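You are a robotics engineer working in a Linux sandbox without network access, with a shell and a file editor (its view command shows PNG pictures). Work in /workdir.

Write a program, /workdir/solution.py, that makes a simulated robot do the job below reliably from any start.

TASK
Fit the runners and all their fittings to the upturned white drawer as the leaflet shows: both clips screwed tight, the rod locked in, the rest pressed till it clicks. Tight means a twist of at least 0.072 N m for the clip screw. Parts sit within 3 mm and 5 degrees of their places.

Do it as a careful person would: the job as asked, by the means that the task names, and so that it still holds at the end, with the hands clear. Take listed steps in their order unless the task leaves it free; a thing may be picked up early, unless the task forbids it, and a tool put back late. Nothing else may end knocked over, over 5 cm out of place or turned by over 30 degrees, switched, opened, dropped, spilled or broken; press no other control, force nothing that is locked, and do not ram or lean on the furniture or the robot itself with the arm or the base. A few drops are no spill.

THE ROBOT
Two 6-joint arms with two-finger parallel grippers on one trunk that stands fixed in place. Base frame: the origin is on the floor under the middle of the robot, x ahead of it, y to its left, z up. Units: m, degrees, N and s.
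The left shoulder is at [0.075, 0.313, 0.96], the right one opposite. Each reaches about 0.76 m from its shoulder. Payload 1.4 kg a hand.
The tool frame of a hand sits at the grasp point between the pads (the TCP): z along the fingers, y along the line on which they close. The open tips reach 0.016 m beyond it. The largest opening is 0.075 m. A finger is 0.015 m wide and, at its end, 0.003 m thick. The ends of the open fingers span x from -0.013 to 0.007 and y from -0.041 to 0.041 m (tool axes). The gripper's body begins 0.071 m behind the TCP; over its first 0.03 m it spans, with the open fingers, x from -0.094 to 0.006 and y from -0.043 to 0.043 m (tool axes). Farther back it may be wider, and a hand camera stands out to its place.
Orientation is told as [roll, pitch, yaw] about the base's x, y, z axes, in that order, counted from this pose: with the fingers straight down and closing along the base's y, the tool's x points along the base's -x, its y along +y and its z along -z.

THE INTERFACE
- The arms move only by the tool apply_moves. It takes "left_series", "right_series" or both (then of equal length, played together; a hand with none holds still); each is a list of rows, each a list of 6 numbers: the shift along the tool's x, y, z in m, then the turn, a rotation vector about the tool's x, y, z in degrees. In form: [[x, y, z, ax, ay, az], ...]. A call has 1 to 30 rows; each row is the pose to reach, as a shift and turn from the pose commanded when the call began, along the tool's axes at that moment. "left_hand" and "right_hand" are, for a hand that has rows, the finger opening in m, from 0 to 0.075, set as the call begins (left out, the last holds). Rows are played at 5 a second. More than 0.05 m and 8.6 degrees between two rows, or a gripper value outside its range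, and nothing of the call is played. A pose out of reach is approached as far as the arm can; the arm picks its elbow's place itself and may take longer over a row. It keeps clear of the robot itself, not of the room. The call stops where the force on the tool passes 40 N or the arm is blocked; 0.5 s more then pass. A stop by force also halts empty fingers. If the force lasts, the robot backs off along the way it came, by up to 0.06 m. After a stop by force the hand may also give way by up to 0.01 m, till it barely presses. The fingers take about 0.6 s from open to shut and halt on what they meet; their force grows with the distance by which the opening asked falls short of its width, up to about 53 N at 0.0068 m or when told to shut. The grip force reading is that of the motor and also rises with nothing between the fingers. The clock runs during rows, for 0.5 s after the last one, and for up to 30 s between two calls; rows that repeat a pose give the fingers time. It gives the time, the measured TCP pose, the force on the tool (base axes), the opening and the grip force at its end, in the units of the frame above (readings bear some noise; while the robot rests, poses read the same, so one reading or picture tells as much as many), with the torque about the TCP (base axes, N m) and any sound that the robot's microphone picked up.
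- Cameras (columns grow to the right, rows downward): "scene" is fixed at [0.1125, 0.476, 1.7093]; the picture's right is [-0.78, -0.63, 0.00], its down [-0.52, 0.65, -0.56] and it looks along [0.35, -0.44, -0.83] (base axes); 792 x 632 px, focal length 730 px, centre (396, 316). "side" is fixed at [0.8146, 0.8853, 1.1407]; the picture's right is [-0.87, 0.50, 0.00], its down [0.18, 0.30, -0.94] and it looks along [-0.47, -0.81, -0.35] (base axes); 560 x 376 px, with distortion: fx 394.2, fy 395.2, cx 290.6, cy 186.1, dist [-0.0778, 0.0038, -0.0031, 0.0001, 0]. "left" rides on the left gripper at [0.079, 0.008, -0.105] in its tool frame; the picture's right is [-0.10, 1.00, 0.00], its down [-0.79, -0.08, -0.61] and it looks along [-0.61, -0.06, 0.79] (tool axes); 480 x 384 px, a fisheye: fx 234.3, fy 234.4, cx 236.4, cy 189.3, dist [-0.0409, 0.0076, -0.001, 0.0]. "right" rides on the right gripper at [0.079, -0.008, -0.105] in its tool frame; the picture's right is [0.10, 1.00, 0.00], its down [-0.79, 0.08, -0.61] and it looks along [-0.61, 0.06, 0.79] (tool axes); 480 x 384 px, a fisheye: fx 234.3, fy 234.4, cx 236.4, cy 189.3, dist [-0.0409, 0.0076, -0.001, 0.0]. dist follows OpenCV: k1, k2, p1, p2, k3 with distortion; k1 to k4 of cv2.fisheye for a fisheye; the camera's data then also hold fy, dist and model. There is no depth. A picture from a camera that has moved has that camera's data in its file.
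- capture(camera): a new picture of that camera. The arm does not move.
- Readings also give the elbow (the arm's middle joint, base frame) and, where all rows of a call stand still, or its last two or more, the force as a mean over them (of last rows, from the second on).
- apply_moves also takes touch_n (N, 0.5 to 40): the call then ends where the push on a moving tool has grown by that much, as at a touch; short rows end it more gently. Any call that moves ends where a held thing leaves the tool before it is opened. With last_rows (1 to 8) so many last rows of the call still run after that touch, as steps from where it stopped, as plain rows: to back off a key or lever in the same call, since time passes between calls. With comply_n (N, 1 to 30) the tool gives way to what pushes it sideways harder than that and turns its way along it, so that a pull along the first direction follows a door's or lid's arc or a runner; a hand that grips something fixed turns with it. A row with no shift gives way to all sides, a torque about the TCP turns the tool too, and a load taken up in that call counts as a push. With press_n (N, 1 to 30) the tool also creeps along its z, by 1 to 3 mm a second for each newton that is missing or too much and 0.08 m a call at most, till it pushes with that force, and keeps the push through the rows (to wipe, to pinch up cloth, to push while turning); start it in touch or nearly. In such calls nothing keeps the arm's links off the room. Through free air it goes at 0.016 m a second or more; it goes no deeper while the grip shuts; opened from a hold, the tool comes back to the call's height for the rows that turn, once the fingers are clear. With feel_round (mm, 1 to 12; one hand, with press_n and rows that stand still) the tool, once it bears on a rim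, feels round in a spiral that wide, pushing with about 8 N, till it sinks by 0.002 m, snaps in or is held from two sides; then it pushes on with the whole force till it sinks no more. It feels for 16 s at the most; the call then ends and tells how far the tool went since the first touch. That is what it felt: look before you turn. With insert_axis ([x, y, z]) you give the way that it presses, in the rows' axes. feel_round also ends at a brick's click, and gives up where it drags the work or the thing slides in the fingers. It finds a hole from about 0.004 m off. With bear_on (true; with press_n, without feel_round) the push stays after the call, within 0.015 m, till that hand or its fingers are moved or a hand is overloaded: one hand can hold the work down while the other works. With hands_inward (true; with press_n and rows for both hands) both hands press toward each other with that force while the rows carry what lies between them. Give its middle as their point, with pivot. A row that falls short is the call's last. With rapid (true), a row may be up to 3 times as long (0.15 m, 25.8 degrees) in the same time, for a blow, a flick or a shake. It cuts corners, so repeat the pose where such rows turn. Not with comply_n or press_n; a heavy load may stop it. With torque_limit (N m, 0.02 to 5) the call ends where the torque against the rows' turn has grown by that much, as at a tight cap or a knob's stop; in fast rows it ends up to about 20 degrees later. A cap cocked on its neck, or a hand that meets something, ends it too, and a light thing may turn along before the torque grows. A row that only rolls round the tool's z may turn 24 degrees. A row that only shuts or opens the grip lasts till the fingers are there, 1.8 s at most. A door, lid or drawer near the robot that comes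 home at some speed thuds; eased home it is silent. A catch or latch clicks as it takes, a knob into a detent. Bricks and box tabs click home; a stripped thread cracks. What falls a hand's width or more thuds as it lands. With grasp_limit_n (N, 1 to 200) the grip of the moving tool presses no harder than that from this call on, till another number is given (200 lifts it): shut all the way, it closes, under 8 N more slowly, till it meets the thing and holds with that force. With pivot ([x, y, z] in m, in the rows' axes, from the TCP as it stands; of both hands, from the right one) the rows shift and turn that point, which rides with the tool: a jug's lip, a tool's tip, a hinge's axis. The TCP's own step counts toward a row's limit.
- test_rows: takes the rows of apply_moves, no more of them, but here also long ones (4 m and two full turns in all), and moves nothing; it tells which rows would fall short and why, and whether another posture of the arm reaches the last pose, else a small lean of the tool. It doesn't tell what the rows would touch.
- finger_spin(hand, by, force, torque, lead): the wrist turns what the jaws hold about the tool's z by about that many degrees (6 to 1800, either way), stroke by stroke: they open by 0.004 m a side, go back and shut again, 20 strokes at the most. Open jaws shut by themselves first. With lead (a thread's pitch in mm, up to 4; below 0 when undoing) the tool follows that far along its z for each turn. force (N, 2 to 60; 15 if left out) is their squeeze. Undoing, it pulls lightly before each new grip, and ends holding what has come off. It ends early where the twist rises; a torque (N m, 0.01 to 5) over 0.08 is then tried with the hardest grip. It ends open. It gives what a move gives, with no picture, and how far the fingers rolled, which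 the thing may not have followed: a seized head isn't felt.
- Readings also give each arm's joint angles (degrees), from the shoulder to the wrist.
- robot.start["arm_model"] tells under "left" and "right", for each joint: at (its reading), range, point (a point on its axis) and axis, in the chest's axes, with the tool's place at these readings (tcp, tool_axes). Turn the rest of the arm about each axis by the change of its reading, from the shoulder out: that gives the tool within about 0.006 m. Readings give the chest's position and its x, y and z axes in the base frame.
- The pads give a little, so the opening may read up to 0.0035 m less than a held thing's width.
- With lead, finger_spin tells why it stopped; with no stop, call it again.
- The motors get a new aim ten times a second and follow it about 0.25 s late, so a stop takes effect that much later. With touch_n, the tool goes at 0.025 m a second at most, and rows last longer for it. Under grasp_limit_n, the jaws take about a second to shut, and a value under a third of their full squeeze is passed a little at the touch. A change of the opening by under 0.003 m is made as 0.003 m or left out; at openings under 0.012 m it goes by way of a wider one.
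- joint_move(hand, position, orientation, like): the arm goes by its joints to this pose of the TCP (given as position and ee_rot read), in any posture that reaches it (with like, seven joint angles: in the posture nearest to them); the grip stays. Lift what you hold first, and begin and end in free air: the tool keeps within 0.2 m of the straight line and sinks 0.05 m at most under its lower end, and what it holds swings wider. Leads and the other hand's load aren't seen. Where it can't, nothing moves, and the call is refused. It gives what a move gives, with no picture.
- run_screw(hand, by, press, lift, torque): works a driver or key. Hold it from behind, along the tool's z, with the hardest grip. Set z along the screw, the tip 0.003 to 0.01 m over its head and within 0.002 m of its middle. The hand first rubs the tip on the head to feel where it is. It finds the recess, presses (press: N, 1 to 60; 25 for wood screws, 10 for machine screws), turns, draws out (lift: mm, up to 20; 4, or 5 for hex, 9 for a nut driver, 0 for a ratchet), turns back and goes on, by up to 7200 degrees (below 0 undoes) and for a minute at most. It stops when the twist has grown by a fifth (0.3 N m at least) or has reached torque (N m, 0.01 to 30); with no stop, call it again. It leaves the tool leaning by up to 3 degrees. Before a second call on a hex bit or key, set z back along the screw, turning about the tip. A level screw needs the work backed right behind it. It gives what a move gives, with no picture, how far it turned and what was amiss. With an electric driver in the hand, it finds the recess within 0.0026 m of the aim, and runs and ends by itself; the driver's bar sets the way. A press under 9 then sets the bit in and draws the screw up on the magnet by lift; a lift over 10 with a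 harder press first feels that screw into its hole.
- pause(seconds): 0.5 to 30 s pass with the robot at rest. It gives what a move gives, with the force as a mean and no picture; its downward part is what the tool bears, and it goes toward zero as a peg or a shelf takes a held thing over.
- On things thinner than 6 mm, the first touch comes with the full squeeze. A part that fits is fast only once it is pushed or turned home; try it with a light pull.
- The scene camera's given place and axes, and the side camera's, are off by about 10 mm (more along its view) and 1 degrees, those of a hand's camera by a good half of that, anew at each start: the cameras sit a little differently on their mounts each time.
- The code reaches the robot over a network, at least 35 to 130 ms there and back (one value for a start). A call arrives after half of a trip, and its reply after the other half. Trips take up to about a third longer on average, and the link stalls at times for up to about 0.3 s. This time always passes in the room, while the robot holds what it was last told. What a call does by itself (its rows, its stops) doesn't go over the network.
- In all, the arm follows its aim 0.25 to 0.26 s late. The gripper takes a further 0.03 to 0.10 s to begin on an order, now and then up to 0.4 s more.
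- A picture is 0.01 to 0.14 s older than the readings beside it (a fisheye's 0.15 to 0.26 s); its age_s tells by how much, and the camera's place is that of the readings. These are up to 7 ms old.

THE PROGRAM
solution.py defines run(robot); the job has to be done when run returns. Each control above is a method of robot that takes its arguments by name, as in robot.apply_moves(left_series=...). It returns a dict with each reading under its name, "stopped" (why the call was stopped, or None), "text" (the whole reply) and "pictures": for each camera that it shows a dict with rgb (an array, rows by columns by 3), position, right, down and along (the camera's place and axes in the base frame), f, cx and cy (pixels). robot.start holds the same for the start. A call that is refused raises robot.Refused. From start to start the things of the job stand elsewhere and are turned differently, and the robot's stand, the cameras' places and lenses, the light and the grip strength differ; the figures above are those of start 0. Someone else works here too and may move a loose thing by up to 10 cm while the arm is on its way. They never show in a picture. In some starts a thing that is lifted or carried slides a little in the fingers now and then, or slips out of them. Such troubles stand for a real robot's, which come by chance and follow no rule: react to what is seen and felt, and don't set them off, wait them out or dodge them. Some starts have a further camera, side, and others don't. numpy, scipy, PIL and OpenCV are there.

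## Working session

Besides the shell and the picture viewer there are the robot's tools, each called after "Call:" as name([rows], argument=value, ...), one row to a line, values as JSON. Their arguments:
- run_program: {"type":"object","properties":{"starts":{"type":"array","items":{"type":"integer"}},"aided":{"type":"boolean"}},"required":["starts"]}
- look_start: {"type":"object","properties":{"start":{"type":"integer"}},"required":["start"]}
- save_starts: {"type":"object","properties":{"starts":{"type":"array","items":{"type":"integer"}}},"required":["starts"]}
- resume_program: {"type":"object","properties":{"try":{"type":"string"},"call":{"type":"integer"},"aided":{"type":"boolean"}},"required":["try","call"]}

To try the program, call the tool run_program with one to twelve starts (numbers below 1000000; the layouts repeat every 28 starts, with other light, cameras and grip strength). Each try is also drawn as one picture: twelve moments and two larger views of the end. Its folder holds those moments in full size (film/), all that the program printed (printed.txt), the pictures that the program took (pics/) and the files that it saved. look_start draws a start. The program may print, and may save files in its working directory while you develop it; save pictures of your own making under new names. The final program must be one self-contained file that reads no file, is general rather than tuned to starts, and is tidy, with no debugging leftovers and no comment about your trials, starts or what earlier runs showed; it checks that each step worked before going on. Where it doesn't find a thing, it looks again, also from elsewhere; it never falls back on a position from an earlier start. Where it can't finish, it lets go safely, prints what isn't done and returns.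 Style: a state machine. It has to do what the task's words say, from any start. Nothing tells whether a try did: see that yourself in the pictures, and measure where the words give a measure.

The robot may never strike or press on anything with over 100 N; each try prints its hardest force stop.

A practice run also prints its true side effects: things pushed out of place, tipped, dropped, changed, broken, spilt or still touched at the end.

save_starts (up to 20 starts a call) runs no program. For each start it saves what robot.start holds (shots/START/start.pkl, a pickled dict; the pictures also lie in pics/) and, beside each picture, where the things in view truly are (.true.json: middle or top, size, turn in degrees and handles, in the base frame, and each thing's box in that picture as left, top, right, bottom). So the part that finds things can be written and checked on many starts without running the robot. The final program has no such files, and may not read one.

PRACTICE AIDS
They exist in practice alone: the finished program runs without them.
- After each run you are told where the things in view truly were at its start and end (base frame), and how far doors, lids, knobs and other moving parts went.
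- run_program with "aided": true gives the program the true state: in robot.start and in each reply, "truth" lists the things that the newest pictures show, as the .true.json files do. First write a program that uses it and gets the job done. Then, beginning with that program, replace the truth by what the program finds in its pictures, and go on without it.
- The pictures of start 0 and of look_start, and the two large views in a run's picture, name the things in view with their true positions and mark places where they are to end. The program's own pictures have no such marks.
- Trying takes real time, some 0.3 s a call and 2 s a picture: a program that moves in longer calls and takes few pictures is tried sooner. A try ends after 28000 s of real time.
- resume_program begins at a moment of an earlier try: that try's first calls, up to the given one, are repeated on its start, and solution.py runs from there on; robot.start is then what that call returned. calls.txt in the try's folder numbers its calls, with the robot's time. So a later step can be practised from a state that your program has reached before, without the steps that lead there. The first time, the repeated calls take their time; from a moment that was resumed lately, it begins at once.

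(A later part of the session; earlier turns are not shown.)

```bash
cd /workdir && cat src/h_grasp.py
```

```text
# ---------------------------------------------------------------- ways to hold a part

GRIP_POINT = vec(1, 0, 7) * MM
TAKING_GAPS = ((7, 7, 0.0), (4.5, 4.5, 0.4), (2.7, 2.7, 1.3), (1.2, 6, 2.2), (6, 1.2, 2.2))
LEAVING_GAPS = ((3.5, 3.5, 0.0), (1.7, 1.7, 0.8))
TIGHTNESS = vec(np.inf, 4.0, 1.8, 0.7, 0.0)
REGRASP = 5.0
SLANTS = attitudes(range(0, 66, 5), 10)
STAGES = [(-0.09, 0.3), (-0.11, 0.23), (-0.03, 0.23), (0.0, 0.31), (-0.03, 0.02), (0.07, 0.25), (-0.1, 0.34), (0.04, 0.03),
          (-0.04, 0.495), (0.04, 0.5), (-0.1, 0.52), (-0.01, 0.545)]


def pad_lines():
    """Places on and round a pad in mm: x, z, how far the pad recedes there, and 1 on its rim, 2 inside, 0 beside it."""
    profile, rows = np.array(FINGER)[::-1], []
    for z in (12.7, 10.6, 8.6, 6.6, 4.5, 2, -1, -5, -11, -19, -30, -44, -60):
        near, far, recess = (np.interp(z, profile[:, 0], profile[:, k]) for k in (1, 2, 3))
        for x in np.linspace(far + 0.3, near - 0.3, 2 + int((near - far) / (2.6 if z > -3 else 9))):
            rows.append([x, z, recess, 0 if z > 11 else 1 + (-3 < z < 9 and far + 1.5 < x < near - 1.5)])
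        rows += [[x, z, recess, 0] for x in (far - 2, near + 2)]
    return np.array(rows, np.float32)


PAD = pad_lines()


def extents(solids, points, axis):
    """Where lines through the points, along an axis of the solids' frame, first enter and last leave them."""
    low, high = np.full(len(points), np.inf), np.full(len(points), -np.inf)
    for s in solids:
        across = np.delete(np.arange(3), axis)
        at = np.flatnonzero(((points >= s.V.min(0)) & (points <= s.V.max(0)))[:, across].all(1))
        slope = np.where(np.abs(s.N[:, axis]) < 1e-6, 1e-6, s.N[:, axis])
        t = -(points[at][:, across] @ s.N[:, across].T + s.D) / slope
        enter, leave = t[:, slope < 0].max(1), t[:, slope > 0].min(1)
        at, enter, leave = at[enter < leave], enter[enter < leave], leave[enter < leave]
        low[at], high[at] = np.minimum(low[at], enter), np.maximum(high[at], leave)
    return low, high


class Grips:
    """Tool poses in a part's frame that hold it, with the width held, the width to pass over and a cost."""

    def __init__(self, R, p, width, span, cost, attitude):
        self.R, self.p, self.width, self.span, self.cost, self.attitude = R, p, width, span, cost, attitude

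    def __len__(self):
        return len(self.p)

    @staticmethod
    def single(held, width):
        G = inv(held)
        return Grips(G[None, :3, :3], G[None, :3, 3], vec(width), vec(width), vec(0), np.zeros(1, int))

    @staticmethod
    def of(part):
        solids = [s for s in part.shape.solids if not s.flat]
        main = np.vstack([s.V for s in solids[:3 if part.kind.name == 'bearing' else 1]])
        low, high = np.maximum(main.min(0), -0.078), np.minimum(main.max(0), 0.078)
        if part.kind.name == 'damper':
            solids = solids[:-1]
        elif part.kind.name == 'screw':
            low[2] = -0.006
        steps = [np.linspace(a + MM, b - MM, 7 if b - a > 0.012 else 5) for a, b in zip(low, high)]
        along = None if part.axis is None else int(part.axis.argmax())
        found = []
        for axis in range(3) if along is None else (1, along):
            u, v = np.delete(np.arange(3), axis)
            spots = np.array([a * np.eye(3)[u] + b * np.eye(3)[v] for a in steps[u] for b in steps[v]])
            for sign in (1, -1)[:1 if axis == 1 and len(part.twins) > 1 else 2]:
                for swing in range(0, 1 if axis == along else 360, 10):
                    y = sign * np.eye(3)[axis]
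                    z = turn(y, swing) @ np.eye(3)[u]
                    found.append(Grips._tried(part, solids, np.c_[np.cross(y, z), y, z], spots, axis, len(found)))
        return Grips(*map(np.concatenate, zip(*found)))

    @staticmethod
    def _tried(part, solids, R, spots, axis, attitude):
        p = spots - R @ GRIP_POINT
        lines = p[:, None] + (PAD[:, :2] * MM) @ R[:, ::2].T
        low, high = (e.reshape(len(p), -1) for e in extents(solids, lines.reshape(-1, 3), axis))
        low, high, on, inner = low + PAD[:, 2] * MM, high - PAD[:, 2] * MM, PAD[:, 3] > 0, PAD[:, 3] > 1
        bottom, top = np.minimum(low[:, on].min(1), 1), np.maximum(high[:, on].max(1), -1)
        both = (low < bottom[:, None] + 0.4 * MM) & (high > top[:, None] - 0.4 * MM)
        middle, count = (top + bottom) / 2, (both & inner).sum(1)
        span = 2 * np.maximum(high.max(1) - middle, middle - low.min(1))
        p[:, axis] += middle
        palm = (part.shape.points[::4] - p[:, None]) @ R
        clear = ~((palm[..., 2] < -0.06) & (palm[..., 0] > -0.1) & (palm[..., 0] < 0.11)).any(1)
        keep = np.flatnonzero((count > 1) & (span < WIDEST - 0.004) & (top - bottom > 0.003) & clear)
        touch = both[keep] & on
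        centre = touch @ PAD[:, :2] / touch.sum(1, keepdims=True)
        spread = np.sqrt((touch * ((PAD[:, :2] - centre[:, None]) ** 2).sum(2)).sum(1) / touch.sum(1))
        depth = TIP / MM - np.where(touch, PAD[:, 1], 99).min(1)
        lever = np.linalg.norm(np.delete(spots[keep] - part.balance, axis, 1), axis=1) / (0.6 * part.shape.radius + 0.004)
        cost = 2.5 / spread + 8 / depth ** 2 + 1.5 * (np.abs(centre[:, 0] - 1) / 6) ** 3 + 0.6 * lever ** 2 - 0.7
        return np.repeat(R[None], len(keep), 0), p[keep], (top - bottom)[keep], span[keep], cost, np.full(len(keep), attitude)


def rate(arm, space, R, p, width, span, gaps, rise=0.0):
    """The cost of standing at each tool pose with the fingers round a part, and the number of the best gaps."""
    cost, choice = np.full(len(p), np.inf), np.zeros(len(p), int)
    at = np.flatnonzero(R[:, 2, 2] < -0.3)
    if len(at):
        q, room = arm.calibration.joints_many(R[at], p[at])
        at, q, room = at[room > 2], q[room > 2], room[room > 2]
    if len(at) and rise:
        room = np.minimum(room, arm.calibration.joints_many(R[at], p[at] + rise * EZ)[1])
        at, q, room = at[room > 2], q[room > 2], room[room > 2]
    if not len(at):
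        return cost, choice
    shut = space.clearance(arm.hand, R[at], p[at], q, width[at])
    for k, (a, b, price) in enumerate(gaps):
        i = np.flatnonzero((cost[at] > price + TIGHTNESS[shut]) & (span[at] + (a + b) * MM < WIDEST))
        if len(i):
            j = at[i]
            level = space.clearance(arm.hand, R[j], p[j] + R[j, :, 1] * (a - b) * MM / 2, q[i], span[j] + (a + b) * MM)
            total = price + TIGHTNESS[np.minimum(level, shut[i])]
            choice[j[total < cost[j]]] = k
            cost[j] = np.minimum(cost[j], total)
    cost[at] += np.maximum(6 / room - 0.4, 0) + 1.5 * R[at, 2, 1] ** 2
    return cost, choice


def pinches(points, middle, radius, R):
    """Places at which the tool, turned by R, pinches a body of these points: turns, places, widths, spans and costs."""
    up = approach(pose(R))
    across = np.cross(R[:, 1], up)
    sides = np.linspace(*np.clip(np.percentile((points - middle) @ across, (15, 85)), -0.06, 0.06), 5)
    p = np.array([middle + s * across + h * up for s in sides for h in (-0.007, -0.0045, -0.002, 0, 0.002)]) - R @ GRIP_POINT
    x, y, z = ((points @ R)[None] - (p @ R)[:, None]).astype(np.float32).transpose(2, 0, 1)
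    depth = TIP - z
    inside = np.minimum(np.minimum(depth, 0.0068 - x), 0.75 * (x + 0.003 + 0.9 * depth))
    (low, high), (first, last), (inner, outer) = ((np.where(m, y, 1).min(1), np.where(m, y, -1).max(1))
                                                  for m in (inside > 0, inside > -0.002, (inside > 0) & (depth > 0.003)))
    keep = (outer - inner > 0.004) & (high - low < 0.06)
    ends = [(inside > 0) & (np.abs(y - end[:, None]) < 0.0008) for end in (low, high)]
    a, b = (np.c_[(x * m).sum(1), (z * m).sum(1)] / np.maximum(m.sum(1), 1)[:, None] for m in ends)
    width, centre = np.maximum(high - low, MM), (high + low) / 2
    lever = np.linalg.norm(((middle - p) @ R)[:, ::2] - (a + b) / 2, axis=1) / (0.6 * radius + 0.004)
    slant = np.linalg.norm(a - b, axis=1) / width
    cost = 3 * slant ** 2 + ((width - outer + inner) / 0.002) ** 2 + 1.5 * lever ** 2
    keep &= cost < 6
    span = 2 * np.maximum(last - centre, centre - first)
    return np.repeat(R[None], keep.sum(), 0), (p + np.outer(centre, R[:, 1]))[keep], width[keep], span[keep], cost[keep]


def placed(grips, R, p):
    """The grips' tool poses for a part at each of these poses, and the number of the grip in each."""
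    return (R[:, None] @ grips.R).reshape(-1, 3, 3), (grips.p @ R.transpose(0, 2, 1) + p[:, None]).reshape(-1, 3), \
        np.tile(np.arange(len(grips)), len(R))


def turned(R, p, turns, pivots):
    return turns @ R, pivots + (turns @ (p - pivots)[..., None])[..., 0]


def approach(T):
    """The way up from a grip that keeps the pads sliding along the part."""
    return unit(EZ - T[2, 1] * T[:3, 1])


class Plan:
    """Chooses grips that bring a part home, by way of laying it down and taking it anew where one grip won't do."""

    def __init__(self, arm, part, space, owner=None):
        """With owner, the plan of the hand on the part's side, that hand goes on from where this one lays the part down."""
        if part.grips is None:
            part.grips = Grips.of(part)
        self.arm, self.part, self.space, self.grips, self.owner = arm, part, space, part.grips, owner
        self.onward = np.mean([self.at_seat(self.grips, lift).min(0) for lift in (0, -0.0006)], 0)
        self.stages = self.values = None

    def at_seat(self, grips, lift):
        """The cost of bringing the part home with each grip, for each of its turns that look the same."""
        part = self.part
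        at = part.seat[:3, 3] + (part.kind.stands + lift) * EZ
        R, p, g = placed(grips, part.seat[:3, :3] @ part.twins, np.tile(at, (len(part.twins), 1)))
        cost = rate(self.arm, self.space, R, p, grips.width[g], grips.span[g], LEAVING_GAPS, part.kind.depth + 0.006)[0]
        at = np.flatnonzero(np.isfinite(cost))
        if len(at):
            pegs = ((part.pegs - grips.p[g[at]])[:, None] @ grips.R[g[at]])[:, 0]
            pushing = loaded(self.arm.hand, self.arm.calibration.joints_many(R[at], p[at])[0], pegs, -part.kind.push * EZ)
            cost[at] += np.clip(5 - room_of(self.arm.hand, pushing), 0, 30)
        overhang = np.linalg.norm((R @ (WRIST - GRIP_POINT))[:, :2], axis=1)
        aside = np.linalg.norm((grips.p + grips.R @ GRIP_POINT - part.pegs)[g, :2], axis=1) / (0.012 + 0.1 * part.shape.radius)
        return (cost + 3 * (1 + R[:, 2, 2]) + 5 * overhang + 0.6 * np.minimum(aside, 1.5) ** 2).reshape(len(part.twins), -1)

    def _stances(self, grips, down, tilted):
        """Tool poses for the part lying on the plane z = 0, or held a little short of that; their costs, grips and turns."""
        part = self.part
        turns = facing(down) @ part.twins
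        R, p, g = placed(grips, turns, -turns @ part.balance)
        twin = np.repeat(np.arange(len(turns)), len(grips))
        keep = (R[:, 2, 2] < -0.15) & (np.abs(R[:, 2, 1]) < (0.96 if part.axis is None or len(grips) == 1 else 0.3))
        R, p, g, twin = R[keep], p[keep], g[keep], twin[keep]
        lean = np.cross(R[:, :, 2], -EZ) + 1e-9
        axes, tilts = lean / np.linalg.norm(lean, axis=1, keepdims=True), np.radians(np.arange(0, 36, 3))
        up = (np.cos(tilts)[:, None, None] * EZ + np.sin(tilts)[:, None, None] * np.cross(EZ, axes))[:, :, None] @ turns[twin]
        rising = np.diff(-(up[:, :, 0].astype(np.float32) @ (part.hull - part.balance).T.astype(np.float32)).min(2), axis=0) > 0
        safe = np.maximum(3 * rising.cumprod(0).sum(0) - 9, 0) if tilted else 0 * g
        lean = Rotation.from_rotvec(axes * np.radians(tilted * safe)[:, None]).as_matrix() if len(R) else R
        R, p = turned(R, p, lean, 0 * p)
        p[:, 2] += 0.0015 * tilted - ((lean @ turns[twin])[:, 2] @ (part.hull - part.balance).T).min(1)
        sides = SKIN[:, 3] * R[:, 2, 1:2] * (grips.span[g, None] / 2 + 0.003)
        heights = (R[:, 2] @ SKIN[:, :3].T * MM + p[:, 2:] + sides) / MM
        level = sum((heights > np.take(HEADROOM, k + SKIN[:, 4].astype(int))).all(1) for k in range(4))
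        keep = level > 0
        return R[keep], p[keep], TIGHTNESS[level[keep]] + tilted * (0.5 + safe[keep] / 20), g[keep], twin[keep]

    def _on_stages(self, grips, rest, gaps, tilted):
        """For each stage of this rest and each grip: the cost of standing there, and the tool poses that were judged."""
        stages = [s for s in self.stages if s[0] == rest]
        R, p, flat, g, twin = self._stances(grips, self.part.rests[rest][0], tilted)
        costs = np.full((len(stages), len(grips)), np.inf)
        if not len(p) or not stages:
            return costs, []
        order = np.argsort(flat + 0.3 * grips.cost[g])
        _, first, member = np.unique((twin * 1000 + grips.attitude[g])[order], return_index=True, return_inverse=True)
        first, member = order[first], member[np.argsort(order)]
        frames = np.array([s[1] for s in stages])
        Rs, ps, _ = placed(Grips(R[first], p[first], *[None] * 4), frames[:, :3, :3], frames[:, :3, 3])
        each = np.tile(g[first], len(stages))
        cost = rate(self.arm, self.space, Rs, ps, grips.width[each], grips.span[each], gaps, 0.02)[0].reshape(len(stages), -1)
        cost = cost[:, member] + flat - np.minimum(flat[first][member], cost[:, member])
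        np.minimum.at(costs, (np.arange(len(stages))[:, None], g), cost)
        return costs, [frame @ pose(R[i], p[i]) for frame, i in zip(frames, cost.argmin(1))]

    def _places(self, side):
        """The middles of the stages on one side: on the drawer, on the board and on the table."""
        return [apply(self.space.table, vec(x, y * side, 0)) if y > 0.43 else vec(x, y * side, (BOARD_TOP if y > 0.15 else FLOOR_TOP) * MM)
                for x, y in STAGES]

    def _find_stages(self):
        """Flat free places where the part can lie: the rest, a frame on the ground and the part's pose."""
        part, space, self.stages, places = self.part, self.space, [], 0
        for at in self._places(part.side):
            before = len(self.stages)
            if places == 4 or abs(at[1]) < 0.15 and list(PAINTS)[main_paint(part)] in ('ivory', 'steel', 'grey'):
                continue
            for rest, (down, margin) in enumerate(part.rests):
                for yaw in range(0, 360 * (margin > 9), 30):
                    frame, R = pose(turn(EZ, yaw), at), facing(down)
                    T = frame @ pose(R, -R @ part.balance - EZ * (R[2] @ (part.hull - part.balance).T).min())
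                    points = apply(T, part.shape.points[::5])
                    if np.abs(space.height(points, 5) - HEADROOM[5] * MM - at[2]).max() < 0.002:
                        self.stages.append((rest, frame, T))
            places += len(self.stages) > before
        self.stages.sort(key=lambda s: s[0])

    def widen(self):
        """Works out what it costs to get home from each stage, and with each grip by way of a stage."""
        if self.stages is not None:
            return
        if self.owner:
            self.owner.widen()
            self.stages, self.values = self.owner.stages, self.owner.values
        else:
            self._find_stages()
            self.values = np.zeros(0)
        if not self.stages:
            return
        rests = range(len(self.part.rests))
        lay = np.min([np.vstack([self._on_stages(self.grips, rest, LEAVING_GAPS[:1], tilted)[0] for rest in rests])
                      for tilted in (0, 1)], 0)
        if self.owner:
            self.onward = np.minimum(self.onward, (lay + self.values[:, None]).min(0))
            return
        take = np.vstack([self._on_stages(self.grips, rest, TAKING_GAPS[1:2], 0)[0] for rest in rests]) + self.grips.cost
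        risk = np.array([REGRASP + 25 / self.part.rests[s[0]][1] for s in self.stages])
        for _ in range(4):
            self.values = (take + self.onward).min(1) + risk
            self.onward = np.minimum(self.onward, (lay + self.values[:, None]).min(0))

    def _as_it_lies(self):
        """What it costs to get home from a stage on which the part lies as it does now."""
        part = self.part
        rest = np.argmax([(part.twins @ down @ part.T[2, :3] * -1).max() + (margin > 9) for down, margin in part.rests])
        return min([value for value, stage in zip(self.values, self.stages) if stage[0] == rest] + [30])

    def _best(self, R, p, width, span, cost, failed):
        """Of these tool poses round the part: the number, the open hand's pose, the opening and the cost of the best, or None."""
        if not len(p):
            return None
        more, choice = rate(self.arm, self.space, R, p, width, span, TAKING_GAPS, 0.02)
        cost = cost + more + 1.0 * (1 + R[:, 2, 2])
        for T in failed:
            cost += 4 * np.exp((np.sum(R * T[:3, :3], (1, 2)) - 3) / 0.15)
        for i in np.argsort(cost)[:min(np.isfinite(cost).sum(), 60)]:
            a, b, _ = TAKING_GAPS[choice[i]]
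            tool, opening = pose(R[i], p[i] + R[i, :, 1] * (a - b) * MM / 2), span[i] + (a + b) * MM
            if self.open_above(tool, opening):
                return i, tool, opening, cost[i]
        return None

    def _gripping(self, failed):
        """The best of the grips that hold the part squarely."""
        part, grips, twins = self.part, self.grips, self.part.twins
        R, p, g = placed(grips, part.T[:3, :3] @ twins, np.tile(part.T[:3, 3], (len(twins), 1)))
        at = np.flatnonzero((R[:, 2, 2] < -0.3) & np.isfinite(self.onward[g]))
        g = g[at]
        found = self._best(R[at], p[at], grips.width[g], grips.span[g], grips.cost[g] + self.onward[g], failed)
        if found is None:
            return None
        i, tool, opening, cost = found
        lying = part.T @ pose(twins[at[i] // len(grips)])
        held = inv(pose(grips.R[g[i]], grips.p[g[i]]))
        return Take(self, tool, opening, grips.width[g[i]], held, lying, cost - self.onward[g[i]], cost, False)

    def _snatching(self, failed):
        """The best way to pinch the part anyhow, only to carry it to where it can be gripped squarely."""
        part, R = self.part, SLANTS[np.abs(SLANTS[:, 2, 1]) < 0.5]
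        points = apply(part.T, part.shape.points[::1 + len(part.shape.points) // 350]).astype(np.float32)
        middle = apply(part.T, part.balance)
        nearest = points[np.linalg.norm(points - self.arm.calibration.base[:3, 3] - shoulder(self.arm.hand), axis=1).argmin()]
        R = R[self.arm.calibration.joints_many(R, (middle + nearest) / 2 - R @ GRIP_POINT)[1] > 1]
        R = R[np.argsort(2 * R[:, 2, 1] ** 2 + R[:, 2, 2] + np.random.default_rng(len(failed)).uniform(0, 1.5, len(R)))[:900]]
        found = [pinches(points, middle, part.shape.radius, attitude) for attitude in R]
        if not found:
            return None
        R, p, width, span, cost = map(np.concatenate, zip(*found))
        found = self._best(R, p, width, span, cost + 2.5, failed)
        if found is None:
            return None
        i, tool, opening, cost = found
        return Take(self, tool, opening, width[i], inv(pose(R[i], p[i])) @ part.T, part.T, cost, cost + self._as_it_lies() + 1.5, True)

    def open_above(self, T, opening):
        p = T[:3, 3] + np.outer((0.004, 0.01, 0.018, 0.026), approach(T))
        R = np.repeat(T[None, :3, :3], len(p), 0)
        q, room = self.arm.calibration.joints_many(R, p)
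        return room.min() > 0.5 and self.space.clearance(self.arm.hand, R, p, q, opening, 1).all()

    def take(self, failed=()):
        """The best way to take the part from where it lies, or None; failed lists tool poses that didn't work."""
        best = self._gripping(failed)
        if best is None or best.cost > REGRASP + 3:
            self.widen()
            best = self._gripping(failed)
        if self.part.state == 'loose' and (best is None or best.cost > REGRASP + 3 and best.strain > 2.5):
            best = cheapest([best, self._snatching(failed)])
        return best

    def leave(self, held, width, home=True):
        """Where the held part is to go: its pose, and whether that is its seat."""
        grip, part = Grips.single(held, width), self.part
        direct = np.min([self.at_seat(grip, lift)[:, 0] + lift / 0.001 for lift in (0, 0.0015)], 0) + (0 if home else np.inf)
        options = [(direct.min() - 2, part.seat @ pose(part.twins[direct.argmin()]), True)]
        if direct.min() > REGRASP + 3:
            self.widen()
            for rest in range(len(part.rests)):
                values = np.minimum(self.values[[s[0] == rest for s in self.stages]], 40)
                for tilted in (0, 0.5, 1):
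                    costs, tools = self._on_stages(grip, rest, LEAVING_GAPS, tilted)
                    options += [(cost + value, tool @ held, False) for cost, value, tool in zip(costs[:, 0], values, tools)]
        best = min(options, key=lambda option: option[0])
        return best[1:] if np.isfinite(best[0]) else (self._anyhow(held, width), False)

    def _anyhow(self, held, width):
        """The pose in which the part comes nearest to a stage, however it then falls."""
        turns, corners = SLANTS[SLANTS[:, 2, 2] < -0.7][::3], apply(held, self.part.hull)
        lowest = (turns[:, 2] @ corners.T).min(1)
        bottom = np.minimum(lowest, skin_at(turns, 0 * turns[:, 0], width + 0.007)[..., 2].min(1) - 0.0015)
        offsets = -(turns @ corners.mean(0)) * vec(1, 1, 0) - np.outer(bottom, EZ)
        places = [place * vec(1, 1, 0) for place in self._places(self.arm.side)]
        p = np.vstack([offsets + place + self.space.height(place, 7) * EZ - HEADROOM[7] * MM * EZ for place in places])
        R, widths = np.tile(turns, (len(places), 1, 1)), np.full(len(p), width)
        cost = np.minimum(rate(self.arm, self.space, R, p, widths, widths, LEAVING_GAPS, 0.02)[0], 50)
        drop = p[:, 2] + np.tile(lowest, len(places)) - np.repeat([self.space.height(place) for place in places], len(turns))
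        best = np.argmin(cost + drop / 0.002 + R[:, 2, 2])
        return pose(R[best], p[best]) @ held


class Take:
    """A planned grip: the tool's pose and opening, the width held, the part's pose in the hand and where it lies,
    the cost of the grip alone (strain) and with all that follows, and whether it is a mere pinch."""

    def __init__(self, plan, tool, opening, width, held, lying, strain, cost, rough):
        self.plan, self.tool, self.opening, self.width, self.held = plan, tool, opening, width, held
        self.lying, self.strain, self.cost, self.rough = lying, strain, cost, rough


def cheapest(takes):
    return min(filter(None, takes), key=lambda take: take.cost, default=None)


# ---------------------------------------------------------------- bringing a part into reach

HOOK_ATTITUDES = attitudes(range(30, 66, 5), 8)
HANDLES = {'left': ((-60, 60), 22, 20), 'right': ((-80, -50, -20, 10, 35, 60, 85), 18.5, 46)}
DRAG_LIFT = 11


def slide(hand, distance):
    """The board's motion when this hand's end goes so far away from the robot and the other end stays."""
    return nudge(np.r_[0, 0, 0, 0, 0, -SIGN[hand] * distance / (HANDLE_Y + 0.43)], -0.43 * SIGN[hand] * EY)


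def handle(arm, space, distance):
    """The tool's pose on the rod's cradle or on the driver's rails for dragging the board so far, and the width gripped.
    The hand leans the way that it pulls, as its wrist is weak across."""
    places, depth, width = HANDLES[arm.hand]
    way, best = np.sign(distance), (np.inf, None)
    for lean in range(5, 46, 5):
        R = np.repeat([turn(EY, way * lean) @ DOWN], len(places), 0)
        lowest = skin_at(R[:1], np.zeros((1, 3)), 0.0, SKIN[:TIP_SKIN])[..., 2].min()
        p = np.array([[x * MM - R[0, 0] @ GRIP_POINT, HANDLE_Y * arm.side, depth * MM - lowest] for x in places])
        q, room = arm.calibration.joints_many(R, p)
        for shift in (0, distance):
            moved = arm.calibration.joints_many(R, p + shift * EX)[0]
            pulling = loaded(arm.hand, moved, GRIP_POINT, DRAG_LIFT * EZ + 12 * way * EX)
            room = np.minimum(room, np.minimum(room_of(arm.hand, moved), room_of(arm.hand, pulling)))
        level = space.clearance(arm.hand, R, p + MM * EZ, q, (width + 12) * MM)
        cost = abs(lean - 32 + 8 * way) / 8 + TIGHTNESS[level] + np.clip(6 - room, 0, None)
        if cost.min() < best[0]:
            best = cost.min(), pose(R[0], p[cost.argmin()])
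    return best[1], width * MM


def hook(arm, part, space, crowded, length):
    """Tool poses that draw the part toward the shoulder, with the shut fingertips behind it; crowded is the space with the part."""
    middle = apply(part.T, part.balance) * vec(1, 1, 0)
    way = unit((apply(arm.calibration.base, shoulder(arm.hand)) - middle) * vec(1, 1, 0))
    across, top = np.cross(EZ, way), crowded.height(middle + np.outer(np.arange(-0.01, 0.01, MM), way)).max()
    R = HOOK_ATTITUDES[HOOK_ATTITUDES[:, :, 2] @ way < -0.4]
    skin = skin_at(R, 0 * R[:, 0], 0.0, SKIN[SKIN[:, 4] < 2])
    tips = skin[np.arange(len(R)), skin[..., 2].argmin(1)]
    best, steps = (np.inf, []), np.arange(0, length + 0.01, 0.005)
    for height in np.arange(0.002, max(top - 0.0045, 0.0021), 0.003):
        below = skin[..., 2] - tips[:, 2:] < max(top - height, 0.004)
        low, high = np.where(below, skin @ across, 1).min(1), np.where(below, skin @ across, -1).max(1)
        starts = middle + np.outer(height - tips[:, 2], EZ) - np.outer(tips @ way, way) - np.outer((low + high) / 2, across)
        at = np.arange(len(R))
        for behind in np.arange(0.004, part.shape.radius + 0.05, 0.002):
            p = starts[at] - behind * way
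            q, room = arm.calibration.joints_many(R[at], p) if len(at) else (None, at)
            if not (room > 2).any():
                break
            at, p, q, room = (a[room > 2] for a in (at, p, q, room))
            free = crowded.clearance(arm.hand, R[at], p, q, 0.0, 3) > 2
            cost = 3 * (1 + R[at, 2, 2]) + 4 * (height / top) ** 2 + 6 / room - (high - low)[at] / 0.02
            for i in np.flatnonzero(free)[np.argsort(cost[free])][:5]:
                Rs, ps = np.repeat(R[None, at[i]], len(steps), 0), p[i] + np.outer(steps, way)
                qs, rooms = arm.calibration.joints_many(Rs, ps)
                count = np.cumprod((rooms > 2) & (space.clearance(arm.hand, Rs, ps, qs, 0.0, 2) > 1)).sum()
                total = cost[i] + 4 * (1 - count / len(steps))
                if count > 3 and total < best[0]:
                    best = total, [pose(Rs[0], place) for place in ps[:count]]
            at = at[~free]
    return best[1]
```

```bash
cd /workdir && cat src/e_arm.py src/f_scene.py
```

```text
# ---------------------------------------------------------------- one arm

PLAY = np.radians([0.35, 1.2, 0.9, 0.7, 0.55, 0.6])
SHAKE = vec(1, -1, 1, -1, 1, 1)
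SHOULDER, WRIST_JOINTS = np.eye(6)[1], vec(0, 0, 0, 1, 1, 1)
SWINGS = (1.9, -1.45, 0.9)
USUAL_BIAS = np.radians([0.03, 0.1, 0.2, 0, 0, 0.08])
FLOOR = LOW + vec(0.02, 0.02, 0.33, 0.02, 0.02, 0.02)


def play_at(q):
    """How far each joint's command leads it before friction lets it move; the shoulder's play grows with its load."""
    return PLAY * (1 + SHOULDER * max(2.4 * levers(q[None])[0, 1] - 0.75, -0.1))


class Calibration:
    """Learns the true tool pose, in the board frame, for the joint angles that are read.

    The state holds the base's pose, joint offsets, the tool's offset, backlash, sag and a local remainder.
    """

    SPREAD = np.r_[[0.025, 0.025, 0.012], np.radians([1, 1, 2]), np.radians([0.6, 1.0, 1.0, 3.5, 2.0, 1.5]), [0.003, 0.003, 0.005],
                   np.radians([1.0] * 3), np.radians([0.08] * 6), np.radians([0, 1.5, 1.5, 4.0, 2.0, 0])]
    USUAL = np.r_[np.zeros(14), 0.005, np.zeros(3), np.radians([0.22, 0.08, 0.03, 0.08, 0.13, 0.08, 0, 2.0, -1.0, 5.0, 2.5, 0])]
    LOCAL = np.r_[[0.0006] * 3, np.radians([0.12] * 3)]

    def __init__(self, hand, board):
        self.hand, self.start, self.pivot = hand, inv(board), vec(0, 0.2 * SIGN[hand], 0.1)
        self.x = np.r_[self.USUAL, np.zeros(6)]
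        self.P = np.diag(np.r_[self.SPREAD, self.LOCAL] ** 2)
        self.last, self.base = None, self.start

    def _kept(self, q):
        return 0.0 if self.last is None else math.exp(-norm(q - self.last) / 0.5)

    def _bent(self, q, lag=0.0):
        return q + self.x[6:12] + self.x[18:24] * np.tanh(lag / PLAY) + self.x[24:30] * levers(q)

    def _features(self, q, lag):
        T, none = self.true(q, lag), np.zeros((3, 3))
        J, R = np.kron(np.eye(2), self.base[:3, :3]) @ jacobian(self.hand, self._bent(q[None], lag)[0]), T[:3, :3]
        lever = np.cross(np.eye(3), T[:3, 3] - self.pivot).T
        return np.hstack([np.r_[np.eye(3), none], np.r_[lever, np.eye(3)], J, np.r_[R, none], np.r_[none, R],
                          J * np.tanh(lag / PLAY), J * levers(q[None])])

    def excess(self, q, lag, goal):
        """How far the joints truly stand from where they would at the readings goal."""
        return (self._bent(q[None], lag) - self._bent(goal[None]))[0]

    def doubt(self, q):
        F = self._features(q, 0.0)
        return F @ self.P[:-6, :-6] @ F.T + np.diag(self.LOCAL ** 2)

    def true_many(self, q, lag=0.0):
        R, p = forward_many(self.hand, self._bent(q, lag))
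        return self.base[:3, :3] @ R @ exp3(self.x[15:18]), apply(self.base, p + R @ self.x[12:15])

    def true(self, q, lag=0.0):
        (R,), (p,) = self.true_many(q[None], lag)
        return nudge(self._kept(q) * self.x[-6:], p) @ pose(R, p)

    def joints_many(self, R, p):
        """Joint angles, and their room, at which the tool truly has these many poses."""
        back = inv(self.base)
        R = back[:3, :3] @ R @ exp3(-self.x[15:18])
        q = bent = solve_many(self.hand, R, apply(back, p) - R @ self.x[12:15])
        for _ in range(3):
            q = q + bent - self._bent(q)
        return q, np.where(bent[:, 2] > FORE_BEND + 0.05, room_of(self.hand, q), -10)

    def joints(self, T):
        q = self.joints_many(T[None, :3, :3], T[None, :3, 3])[0][0]
        T = nudge(-self._kept(q) * self.x[-6:], T[:3, 3]) @ T
        return self.joints_many(T[None, :3, :3], T[None, :3, 3])[0][0]

    def learn(self, q, lag, T, before, after):
        """Takes in a tool pose T that was fitted under the covariance before and came out with the covariance after."""
        kept, expected = self._kept(q), self.true(q, lag)
        fade = np.r_[np.ones(len(self.x) - 6), [kept] * 6]
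        self.x, self.P, self.last = self.x * fade, self.P * np.outer(fade, fade), q
        self.P[-6:, -6:] += np.diag(self.LOCAL ** 2 * (1.03 - kept ** 2))
        H, miss = np.c_[self._features(q, lag), np.eye(6)], offset_of(T @ inv(expected), expected[:3, 3])
        if miss @ np.linalg.solve(before, miss) > 20:
            self.P[:2, :2] += 0.5 * np.outer(miss[:2], miss[:2])
            self.P[-6:, -6:] += 0.25 * np.outer(miss, miss)
        news = np.linalg.inv(after) - np.linalg.inv(before)
        gain = self.P @ H.T @ np.linalg.inv(np.eye(6) + news @ H @ self.P @ H.T)
        self.x, self.P = self.x + gain @ np.linalg.solve(after, miss), self.P - gain @ news @ H @ self.P
        self.base = nudge(self.x[:6], self.pivot) @ self.start

    def follow(self, M, doubt):
        """Takes in that the board has slid by M, give or take the doubt."""
        self.start = self.base = inv(M) @ self.base
        self.x[:6], self.last = 0, None
        self.P[(0, 1, 5), (0, 1, 5)] += (doubt * vec(1, 1, 2)) ** 2


class Arm:
    """Moves one hand. Its joints are soft springs with friction, so fine moves shake them loose."""

    def __init__(self, robot, hand, board):
        self.robot, self.hand, self.side = robot, hand, SIGN[hand]
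        self.gripper, self.calibration = Gripper(hand), Calibration(hand, board)
        self.mount = self.gripper.camera
        self.opening, self.heard, self.bias, self.adrift = WIDEST, [], USUAL_BIAS, False
        self.burden, self.burden_at = 0.0, np.zeros(3)
        self.rest, self.shunned = solve(hand, pose(turn(EY, -25) @ DOWN, (0.32, 0.44 * self.side, 1.04))), []
        self.take(robot.start)
        self.command = self.read

    def take(self, reply):
        self.reply, self.read = reply, read_pose(self.hand, reply)
        self.q = solve(self.hand, self.read)
        self.listen(reply)
        self.width, self.squeeze = reply[self.hand + '_grip_width'], reply[self.hand + '_grasp_force']
        self.force = np.array(reply.get(self.hand + '_mean force', reply[self.hand + '_ft_force']))

    def listen(self, reply):
        self.heard += re.findall('snap|click|pop|crack|thud', str(reply.get('heard', '')))

    def lag(self):
        return np.clip(self.q - solve(self.hand, self.command), -2 * PLAY, 2 * PLAY)

    def pose(self):
        return self.calibration.true(self.q, self.lag())

    def joints_for(self, T):
        return self.calibration.joints(T)

    def play(self, path, opening=None, **options):
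        """Commands these joint angles in turn, one a row; tells whether all were played."""
        poses = []
        for q in path:
            T, before = forward(self.hand, np.clip(q, FLOOR, HIGH - 0.02)), poses[-1] if poses else self.command
            shift, swing = gap(before, T)
            n = int(max(shift / 0.048, swing / 8.3) / (3 if options.get('rapid') else 1)) + 1
            poses += [blend(before, T, (i + 1) / n) for i in range(n)]
        if opening is not None:
            self.opening = options[self.hand + '_hand'] = float(np.clip(opening, 0, WIDEST))
        for first in range(0, len(poses), 30):
            rows = [self.command] + poses[first:first + 30]
            self.take(self.robot.apply_moves(**{self.hand + '_series': rows_of(rows[0], rows[1:])}, **options))
            self.command = rows[-1]
            short = re.search(r'out of reach.*?row (\d+).*?short by ([\d.]+)', self.reply['text'], re.S)
            if self.reply['stopped']:
                self.command = self.read
            elif short:
                aimed, before = rows[int(short[1])], rows[int(short[1]) - 1]
                self.command = blend(aimed, before, min(float(short[2]) / (gap(aimed, before)[0] + 1e-9), 1))
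            if self.reply['stopped'] or short:
                self.adrift = True
                return False
        return True

    def hold(self, rows=1, opening=None, **options):
        return self.play([solve(self.hand, self.command)] * rows, opening, **options)

    def flex(self, q, force, point):
        """How far the joints give under a force at a point of the tool."""
        lever = forward(self.hand, q)[:3, :3] @ point
        return jacobian(self.hand, q).T @ np.r_[force, np.cross(lever, force)] / SPRING

    def aim(self, q):
        """The command under which the arm, with what it carries, rests at these joint angles."""
        return q - self.bias - self.flex(q, -self.burden * EZ, self.burden_at)

    def led(self, path):
        """Rows along these joint angles in which each joint's command leads it by its friction's play."""
        return [self.aim(q) + play_at(q) * np.clip((q - before) / 0.003, -1, 1) for before, q in zip([self.q] + path, path)]

    def glide(self, goals, opening=None):
        """Goes through these joint angles, straight in joint space."""
        path, q = [], self.q
        for goal in goals:
            middle = [forward(self.hand, q + (goal - q) * s) for s in (0, 0.5, 1)]
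            shift, swing = np.add(gap(*middle[:2]), gap(*middle[1:]))
            n = int(max(shift / 0.04, swing / 7.5, np.abs(goal - q).max() / 0.2)) + 1
            path += [q + (goal - q) * (i + 1) / n for i in range(n)]
            q = goal
        path = self.led(path)
        done = self.play(path + path[-1:] * 2, opening)
        self.adrift |= np.abs((self.q - q) / play_at(q)).max() > 3
        return done

    @staticmethod
    def shaken(centres, sizes, joints=1):
        """Rows that swing the joints about these centres, by so many times their friction's play."""
        return [q + joints * SHAKE * np.sign(size) * (play + (abs(size) - 1) * PLAY ** 2 / play)
                for q, size, play in zip(centres, sizes, map(play_at, centres)) for _ in (0, 1)]

    def through(self, poses, size=1.25):
        """Rows that lead through these true poses, swinging so that friction doesn't bend the way."""
        return self.shaken([self.aim(self.joints_for(T)) for T in poses], size * (-1.0) ** np.arange(len(poses), 0, -1))

    def settle(self, T, by=(), opening=None, first=(), **options):
        """Comes to rest at the true pose T in free air, by way of some poses."""
        q = self.aim(self.joints_for(T))
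        return self.play(list(first) + self.through(by) + self.shaken([q] * 3, SWINGS) + [q], opening, **options)

    def anchor(self, T):
        """Finds what the arm is commanded after a stop, from where it comes to rest when it is sent to T in free air."""
        rests = 0
        for _ in range(8):
            if self.settle(T):
                resting = forward(self.hand, self.aim(self.q))
                rests = 1 + rests * (gap(resting, self.command)[0] < 0.007)
                note('anchor', off(resting, self.command))
                self.command = blend(self.command, resting, 1 / rests)
                self.adrift = rests < 3
                if not self.adrift:
                    break
        return not self.adrift

    def adapt(self, T, gain):
        """Learns from where the arm has come to rest, sent to T, what its command is off by."""
        miss = np.clip(self.q - self.joints_for(T), -0.5 * PLAY, 0.5 * PLAY)
        self.bias = self.bias + gain * (miss + 0.5 * (USUAL_BIAS - self.bias))

    def trimming(self, goal, point, free):
        """What the free joints must add to the goal to bring the tool's point there while the others stay where they stuck,
        and by how much the point misses if the shoulder alone moves."""
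        J, excess = jacobian(self.hand, goal), self.calibration.excess(self.q, self.lag(), goal)
        J[:3] += np.cross(J[3:].T, forward(self.hand, goal)[:3, :3] @ point).T
        J *= vec(1, 1, 0.3 + 0.7 * free[1], 0.02, 0.02, 0.05)[:, None]
        miss = J @ excess
        return np.linalg.lstsq(J * free, -J @ (excess * (1 - free)), rcond=1e-6)[0], norm(miss - J[:, 1] * miss[2] / J[2, 1])

    def trim(self, T):
        """Brings the fingertips to where they are at the pose T by the wrist alone."""
        goal = self.joints_for(T)
        q = np.where(WRIST_JOINTS, self.aim(goal) + self.trimming(goal, TIP * EZ, WRIST_JOINTS)[0], solve(self.hand, self.command))
        return self.play(self.shaken([q] * 3, SWINGS, WRIST_JOINTS) + [q])

    def land(self, T, point, force, by=()):
        """Shakes the hand to rest just over the pose T, lowers it by the shoulder alone and bears on lightly at the point."""
        goal, point = self.joints_for(T), apply(inv(T), point)
        lower = SHOULDER / -jacobian(self.hand, goal)[2, 1]
        over, down = self.aim(goal) - 0.0035 * lower, 0.0045 * lower + SHOULDER * play_at(goal)
        if not self.play(self.through(by) + self.shaken([over] * 3, SWINGS) + [over]):
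            return False
        change, miss = self.trimming(goal, point, WRIST_JOINTS + SHOULDER)
        rows, down = [], down + change * SHOULDER
        if miss > 0.0006:
            over = over + change * WRIST_JOINTS
            rows = self.shaken([over] * 3, SWINGS, WRIST_JOINTS)
        load, wrist = self.flex(goal, -force * EZ, point), WRIST_JOINTS * SHAKE * PLAY
        bearing = [over + down + share * load + swing * wrist for share, swing in ((0.6, 1), (1, 1), (1, -1), (1, -1), (1, 0))]
        return self.play(rows + [over + 0.6 * down, over + down] + bearing)

    def miss(self, T):
        return apply(self.pose(), TIP * EZ) - apply(T, TIP * EZ)

    def pushing(self, T, force, point):
        """The command that makes the tool, held at T, push with this force through this point."""
        q = self.joints_for(T)
        return self.aim(q) + self.flex(q, force, apply(inv(T), point))

    def view(self):
        reply = self.robot.capture(camera=self.hand)
        self.listen(reply)
        view = View(reply['pictures'][self.hand])
        view.T = self.pose() @ self.mount
        view.own = self.gripper.bodies(self.width, inv(self.mount))
        return view

    def find_mount(self, picture):
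        """Takes the camera's true place on the gripper from the outlines of the fingers; tells how well they fit."""
        view, bodies = View(picture), self.gripper.bodies(self.width)
        view.T = self.gripper.camera
        eye, prior = view.T[:3, 3], stiffness((0.004, 0.004, 0.009), 0.45, view.T[:3, :3])
        fit = max((Fit([view], bodies, [], eye, prior, start, (6, 4, 2.5, 1.5, 1.5)) for start in best_moves(view, bodies, eye, prior)),
                  key=lambda fit: fit.score)
        self.mount = inv(fit.M) @ view.T
        return fit.score

# ---------------------------------------------------------------- what is known of the scene

class Part:
    """One part: where it belongs, where it is (T) and in what state: slot, loose, lost, held, set (in its holes) or home."""

    def __init__(self, kind, hand):
        self.kind, self.hand, self.side = kind, hand, SIGN[hand]
        self.name = kind.name if kind.name == 'rod' else f'{hand} {kind.name}'
        self.shape = Shape(mirrored(kind.solids(self.side), self.side), 3 if kind.name in ('runner', 'rod') else 1.5)
        flip = vec(1, self.side, 1) * MM
        self.slot = pose(None, kind.slot * flip)
        self.seat = pose(turn(EZ, 90) if kind.name == 'rod' else None, kind.seat * flip)
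        self.T, self.state = self.slot, 'slot'
        self.axis = EX if kind.name == 'rod' else EZ if kind.folds == ROUND else None
        spins = [np.eye(3)] if self.axis is None else [turn(self.axis, a) for a in range(0, 360, 15)]
        self.twins = np.array([turn(EZ, a) @ R for a in (0, 180)[:max(kind.folds, 1)] for R in spins])
        self.hull = self.shape.V[ConvexHull(self.shape.V).vertices]
        self.balance = np.average([s.V.mean(0) for s in self.shape.solids], 0, [ConvexHull(s.V).volume for s in self.shape.solids])
        self.rests, self.grips = self._rests(), None
        self.pegs = vec(0, 0, 0) if kind.name == 'rod' else self.shape.V[self.shape.V[:, 2] < -MM].mean(0) * vec(1, 1, 0)
        self.hint = self.doubted = self.presumed = None
        self.failed, self.tries, self.hooked, self.touched = [], 0, 0, False

    def _rests(self):
        """The part's downward directions when it lies on a flat top, each with the tilt that it then survives."""
        V = self.hull
        if self.axis is not None:
            V = V[np.abs(V[:, 1]) < 0.01 * MM]
            V = np.vstack([V + 0.05 * EY, V - 0.05 * EY])
        hull, rests = ConvexHull(V), []
        for e in hull.equations:
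            height = -(e[:3] @ self.balance + e[3])
            if any(between(e[:3], d) < 2 for down, _ in rests for d in self.twins @ down) or height > 0.04:
                continue
            flat = (V[np.abs(V @ e[:3] + e[3]) < 0.05 * MM] - self.balance) @ facing(e[:3]).T
            margin = math.degrees(math.atan2(-ConvexHull(flat[:, :2]).equations[:, 2].max(), height))
            if margin > 2:
                rests.append((e[:3], margin))
        return rests

    def body(self, T=None):
        return Body(self.shape, self.T if T is None else T, self.name)

    def nearest(self, T, goal):
        """Of the poses that look the same as T, the one nearest to goal."""
        R = max(T[:3, :3] @ self.twins, key=lambda R: np.sum(R * goal[:3, :3]))
        if self.axis is not None:
            R = R @ exp3(self.axis * (log3(R.T @ goal[:3, :3]) @ self.axis))
        return pose(R, T[:3, 3])

    def apart(self, A, B):
        """How far the part's farthest point moves from one pose to the other."""
        return float(np.linalg.norm(apply(self.nearest(A, B), self.hull) - apply(B, self.hull), axis=1).max())


def facing(down):
    """The least turn that makes this direction point down."""
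    axis = np.cross(down, -EZ)
    return turn(axis if norm(axis) > 1e-6 else EY, between(down, -EZ))


class Scene:
    def __init__(self):
        self.table = Body(Shape(table_solids(), 20), np.eye(4), 'table')
        self.board = Body(Shape(board_solids(), 4), np.eye(4), 'board')
        self.driver = Body(Shape(driver_solids(), 10), np.eye(4), 'driver')
        self.drawer = Body(Shape(drawer_solids(), 3), np.eye(4), 'drawer')
        self.parts = [Part(kind, hand) for kind in KINDS.values() for hand in SIGN if (kind.name, hand) != ('rod', 'right')]
        self.ground = ground_heights(self.table.T)

    def follow(self, M):
        """Takes in that the board has slid by M, and with it the frame in which all is told."""
        self.table = self.table.moved(inv(M))
        self.ground = ground_heights(self.table.T)
        for part in self.parts:
            if part.hint is not None and part.hint[2] < BOARD_TOP * MM:
                part.hint = apply(inv(M), part.hint)

    def displaced(self, hand):
        """How much farther from the robot this hand's end of the board is than it was at first."""
        return apply(inv(self.table.T), HANDLE_Y * SIGN[hand] * EY)[0]

    def in_range(self, points):
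        """Whether points lie where nothing but the table and the job's things is to be seen."""
        x, y, z = apply(inv(self.table.T), points).T
        behind = np.where(y > 0, 0.283, 0.235) + 0.2 * (np.abs(y) > 0.54)
        on_board = (z > 0.01) & (np.abs(points[:, :2]) < (0.176, 0.431)).all(1)
        return on_board | (z > -0.001) & (x > -0.1945) & (x < behind) & (y > -0.6) & (y < 0.58)

    def part(self, kind, hand):
        return next(p for p in self.parts if p.kind.name == kind and p.hand == hand)

    def bodies(self, *states, without=None):
        return [p.body() for p in self.parts if p.state in states and p is not without]

    def landmarks(self, without=None):
        return [self.board, self.drawer] + self.bodies('slot', 'home', without=without)

    def surroundings(self, without=None):
        return [self.table, self.driver] + self.bodies('loose', 'set', without=without)

    def locate(self, view, covariance, without=None, start=None):
        """Corrects a view's pose by the board and what is fixed on it; covariance is about the camera's place."""
        moving, fixed, eye = self.landmarks(without), self.surroundings(without), view.T[:3, 3]
        prior = np.linalg.inv(covariance)

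        def merit(fit):
            x = offset_of(fit.M, eye)
            return fit.score - min(0.012 * x @ prior @ x, 0.15 if fit.count > 300 else 1.0)

        spread = view.focal[0] * (math.sqrt(np.trace(covariance[3:, 3:])) + math.sqrt(np.trace(covariance[:3, :3])) / 0.2)
        fits = [Fit([view], moving, fixed, eye, prior, start, (5, 3.5, 2.5, 1.5))]
        if merit(fits[0]) < 0.55 or spread > 10 and start is None:
            for start in best_swings(view, moving, fixed, min(max(2 * spread, 10), 36), (-4, -2, 0, 2, 4) if spread > 12 else (0,), 3):
                fits.append(Fit([view], moving, fixed, eye, prior, start, (10, 8, 6, 4, 2.5, 1.5)))
                if merit(fits[-1]) > 0.6:
                    break
        best = max(fits, key=merit)
        return best, merit(best)


def about(covariance, old, new):
    """The covariance of a shift and turn about one point, told about another."""
    A = np.eye(6)
    A[:3, 3:] = np.cross(np.eye(3), new - old).T
    return A @ covariance @ A.T


def look(arm, scene, without=None, load=None):
    """A picture from the hand whose pose is found from the scene; the arm learns from it. load is a body in the tool frame."""
    view, tool = arm.view(), arm.pose()
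    fingers = view.own
    view.own = fingers + ([] if load is None else [load.moved(inv(arm.mount))])
    eye = view.T[:3, 3]
    doubt = 4 * about(arm.calibration.doubt(arm.q), tool[:3, 3], eye)
    start = search_board(view, scene, np.eye(4), 0.09, 8)[1] if arm.calibration.last is None else None
    fit, view.score = scene.locate(view, doubt, without, start)
    if view.score > 0.4 and fit.count > 60:
        view.T = inv(fit.M) @ view.T
        tool = view.T @ inv(arm.mount)
        arm.calibration.learn(arm.q, arm.lag(), tool, *(about(C, eye, tool[:3, 3]) for C in (doubt, fit.covariance)))
    view.tool, view.own = tool, fingers
    return view


def search_board(view, scene, middle, reach, swing):
    """The score and the pose of the board that fits the view best, within this reach and swing of a pose."""
    bodies = [scene.board, scene.drawer]
    edges = Edges(view, [b.moved(middle) for b in bodies], [scene.table.moved(middle)] + view.riders(), 150)
    if len(edges) < 20:
        return 0.0, middle
    steps = np.linspace(-reach, reach, 41 if reach < 0.1 else 61)
    shifts = np.array([[x, y, 0] for x in steps for y in steps])
    places, totals = [], []
    for yaw in np.linspace(-swing, swing, 2 * round(swing / 3) + 1):
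        M = nudge(np.r_[0, 0, 0, 0, 0, math.radians(yaw)], middle[:3, 3])
        P, _, normal = edges.place(M)
        pixels = view.project((P[:, None] + shifts).reshape(-1, 3))
        pure = edges.response(pixels.reshape(len(P), -1, 2), normal, 2.5)[1] * view.inside(pixels).reshape(len(P), -1)
        totals.append(edges.weight @ (pure ** 2 / (pure ** 2 + 2.0 ** 2)))
        places += [shifted(M @ middle, shift) for shift in shifts]
    found = []
    for i in np.argsort(-np.concatenate(totals))[:200]:
        if len(found) < 4 and all(gap(places[i], T)[0] > 0.1 * reach + 0.005 for _, T, _ in found):
            fit = Fit([view], [b.moved(places[i]) for b in bodies], [], places[i][:3, 3], stiffness(0.02, 2),
                      None, (14, 10, 8, 6, 4, 2.5, 1.5))
            found.append((fit.score * (fit.count > 150), places[i], fit.M @ places[i]))
    return max(found, key=lambda f: f[0])[::2]


def find_board(pictures, scene):
    """The board's pose in the base frame from the first picture that shows it, or None."""
    for camera in ('scene', 'side', 'left', 'right'):
        if camera in pictures:
            view = View(pictures[camera])
            score, T = search_board(view, scene, pose(None, (0.45, 0, TABLE_HEIGHT)), 0.24, 18)
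            if score > 0.35:
                eye = view.T[:3, 3]
                ray = T[:3, 3] - eye
                return pose(turn(EZ, math.degrees(math.atan2(T[1, 0], T[0, 0]))), eye + ray * (TABLE_HEIGHT - eye[2]) / ray[2])
    return None
```

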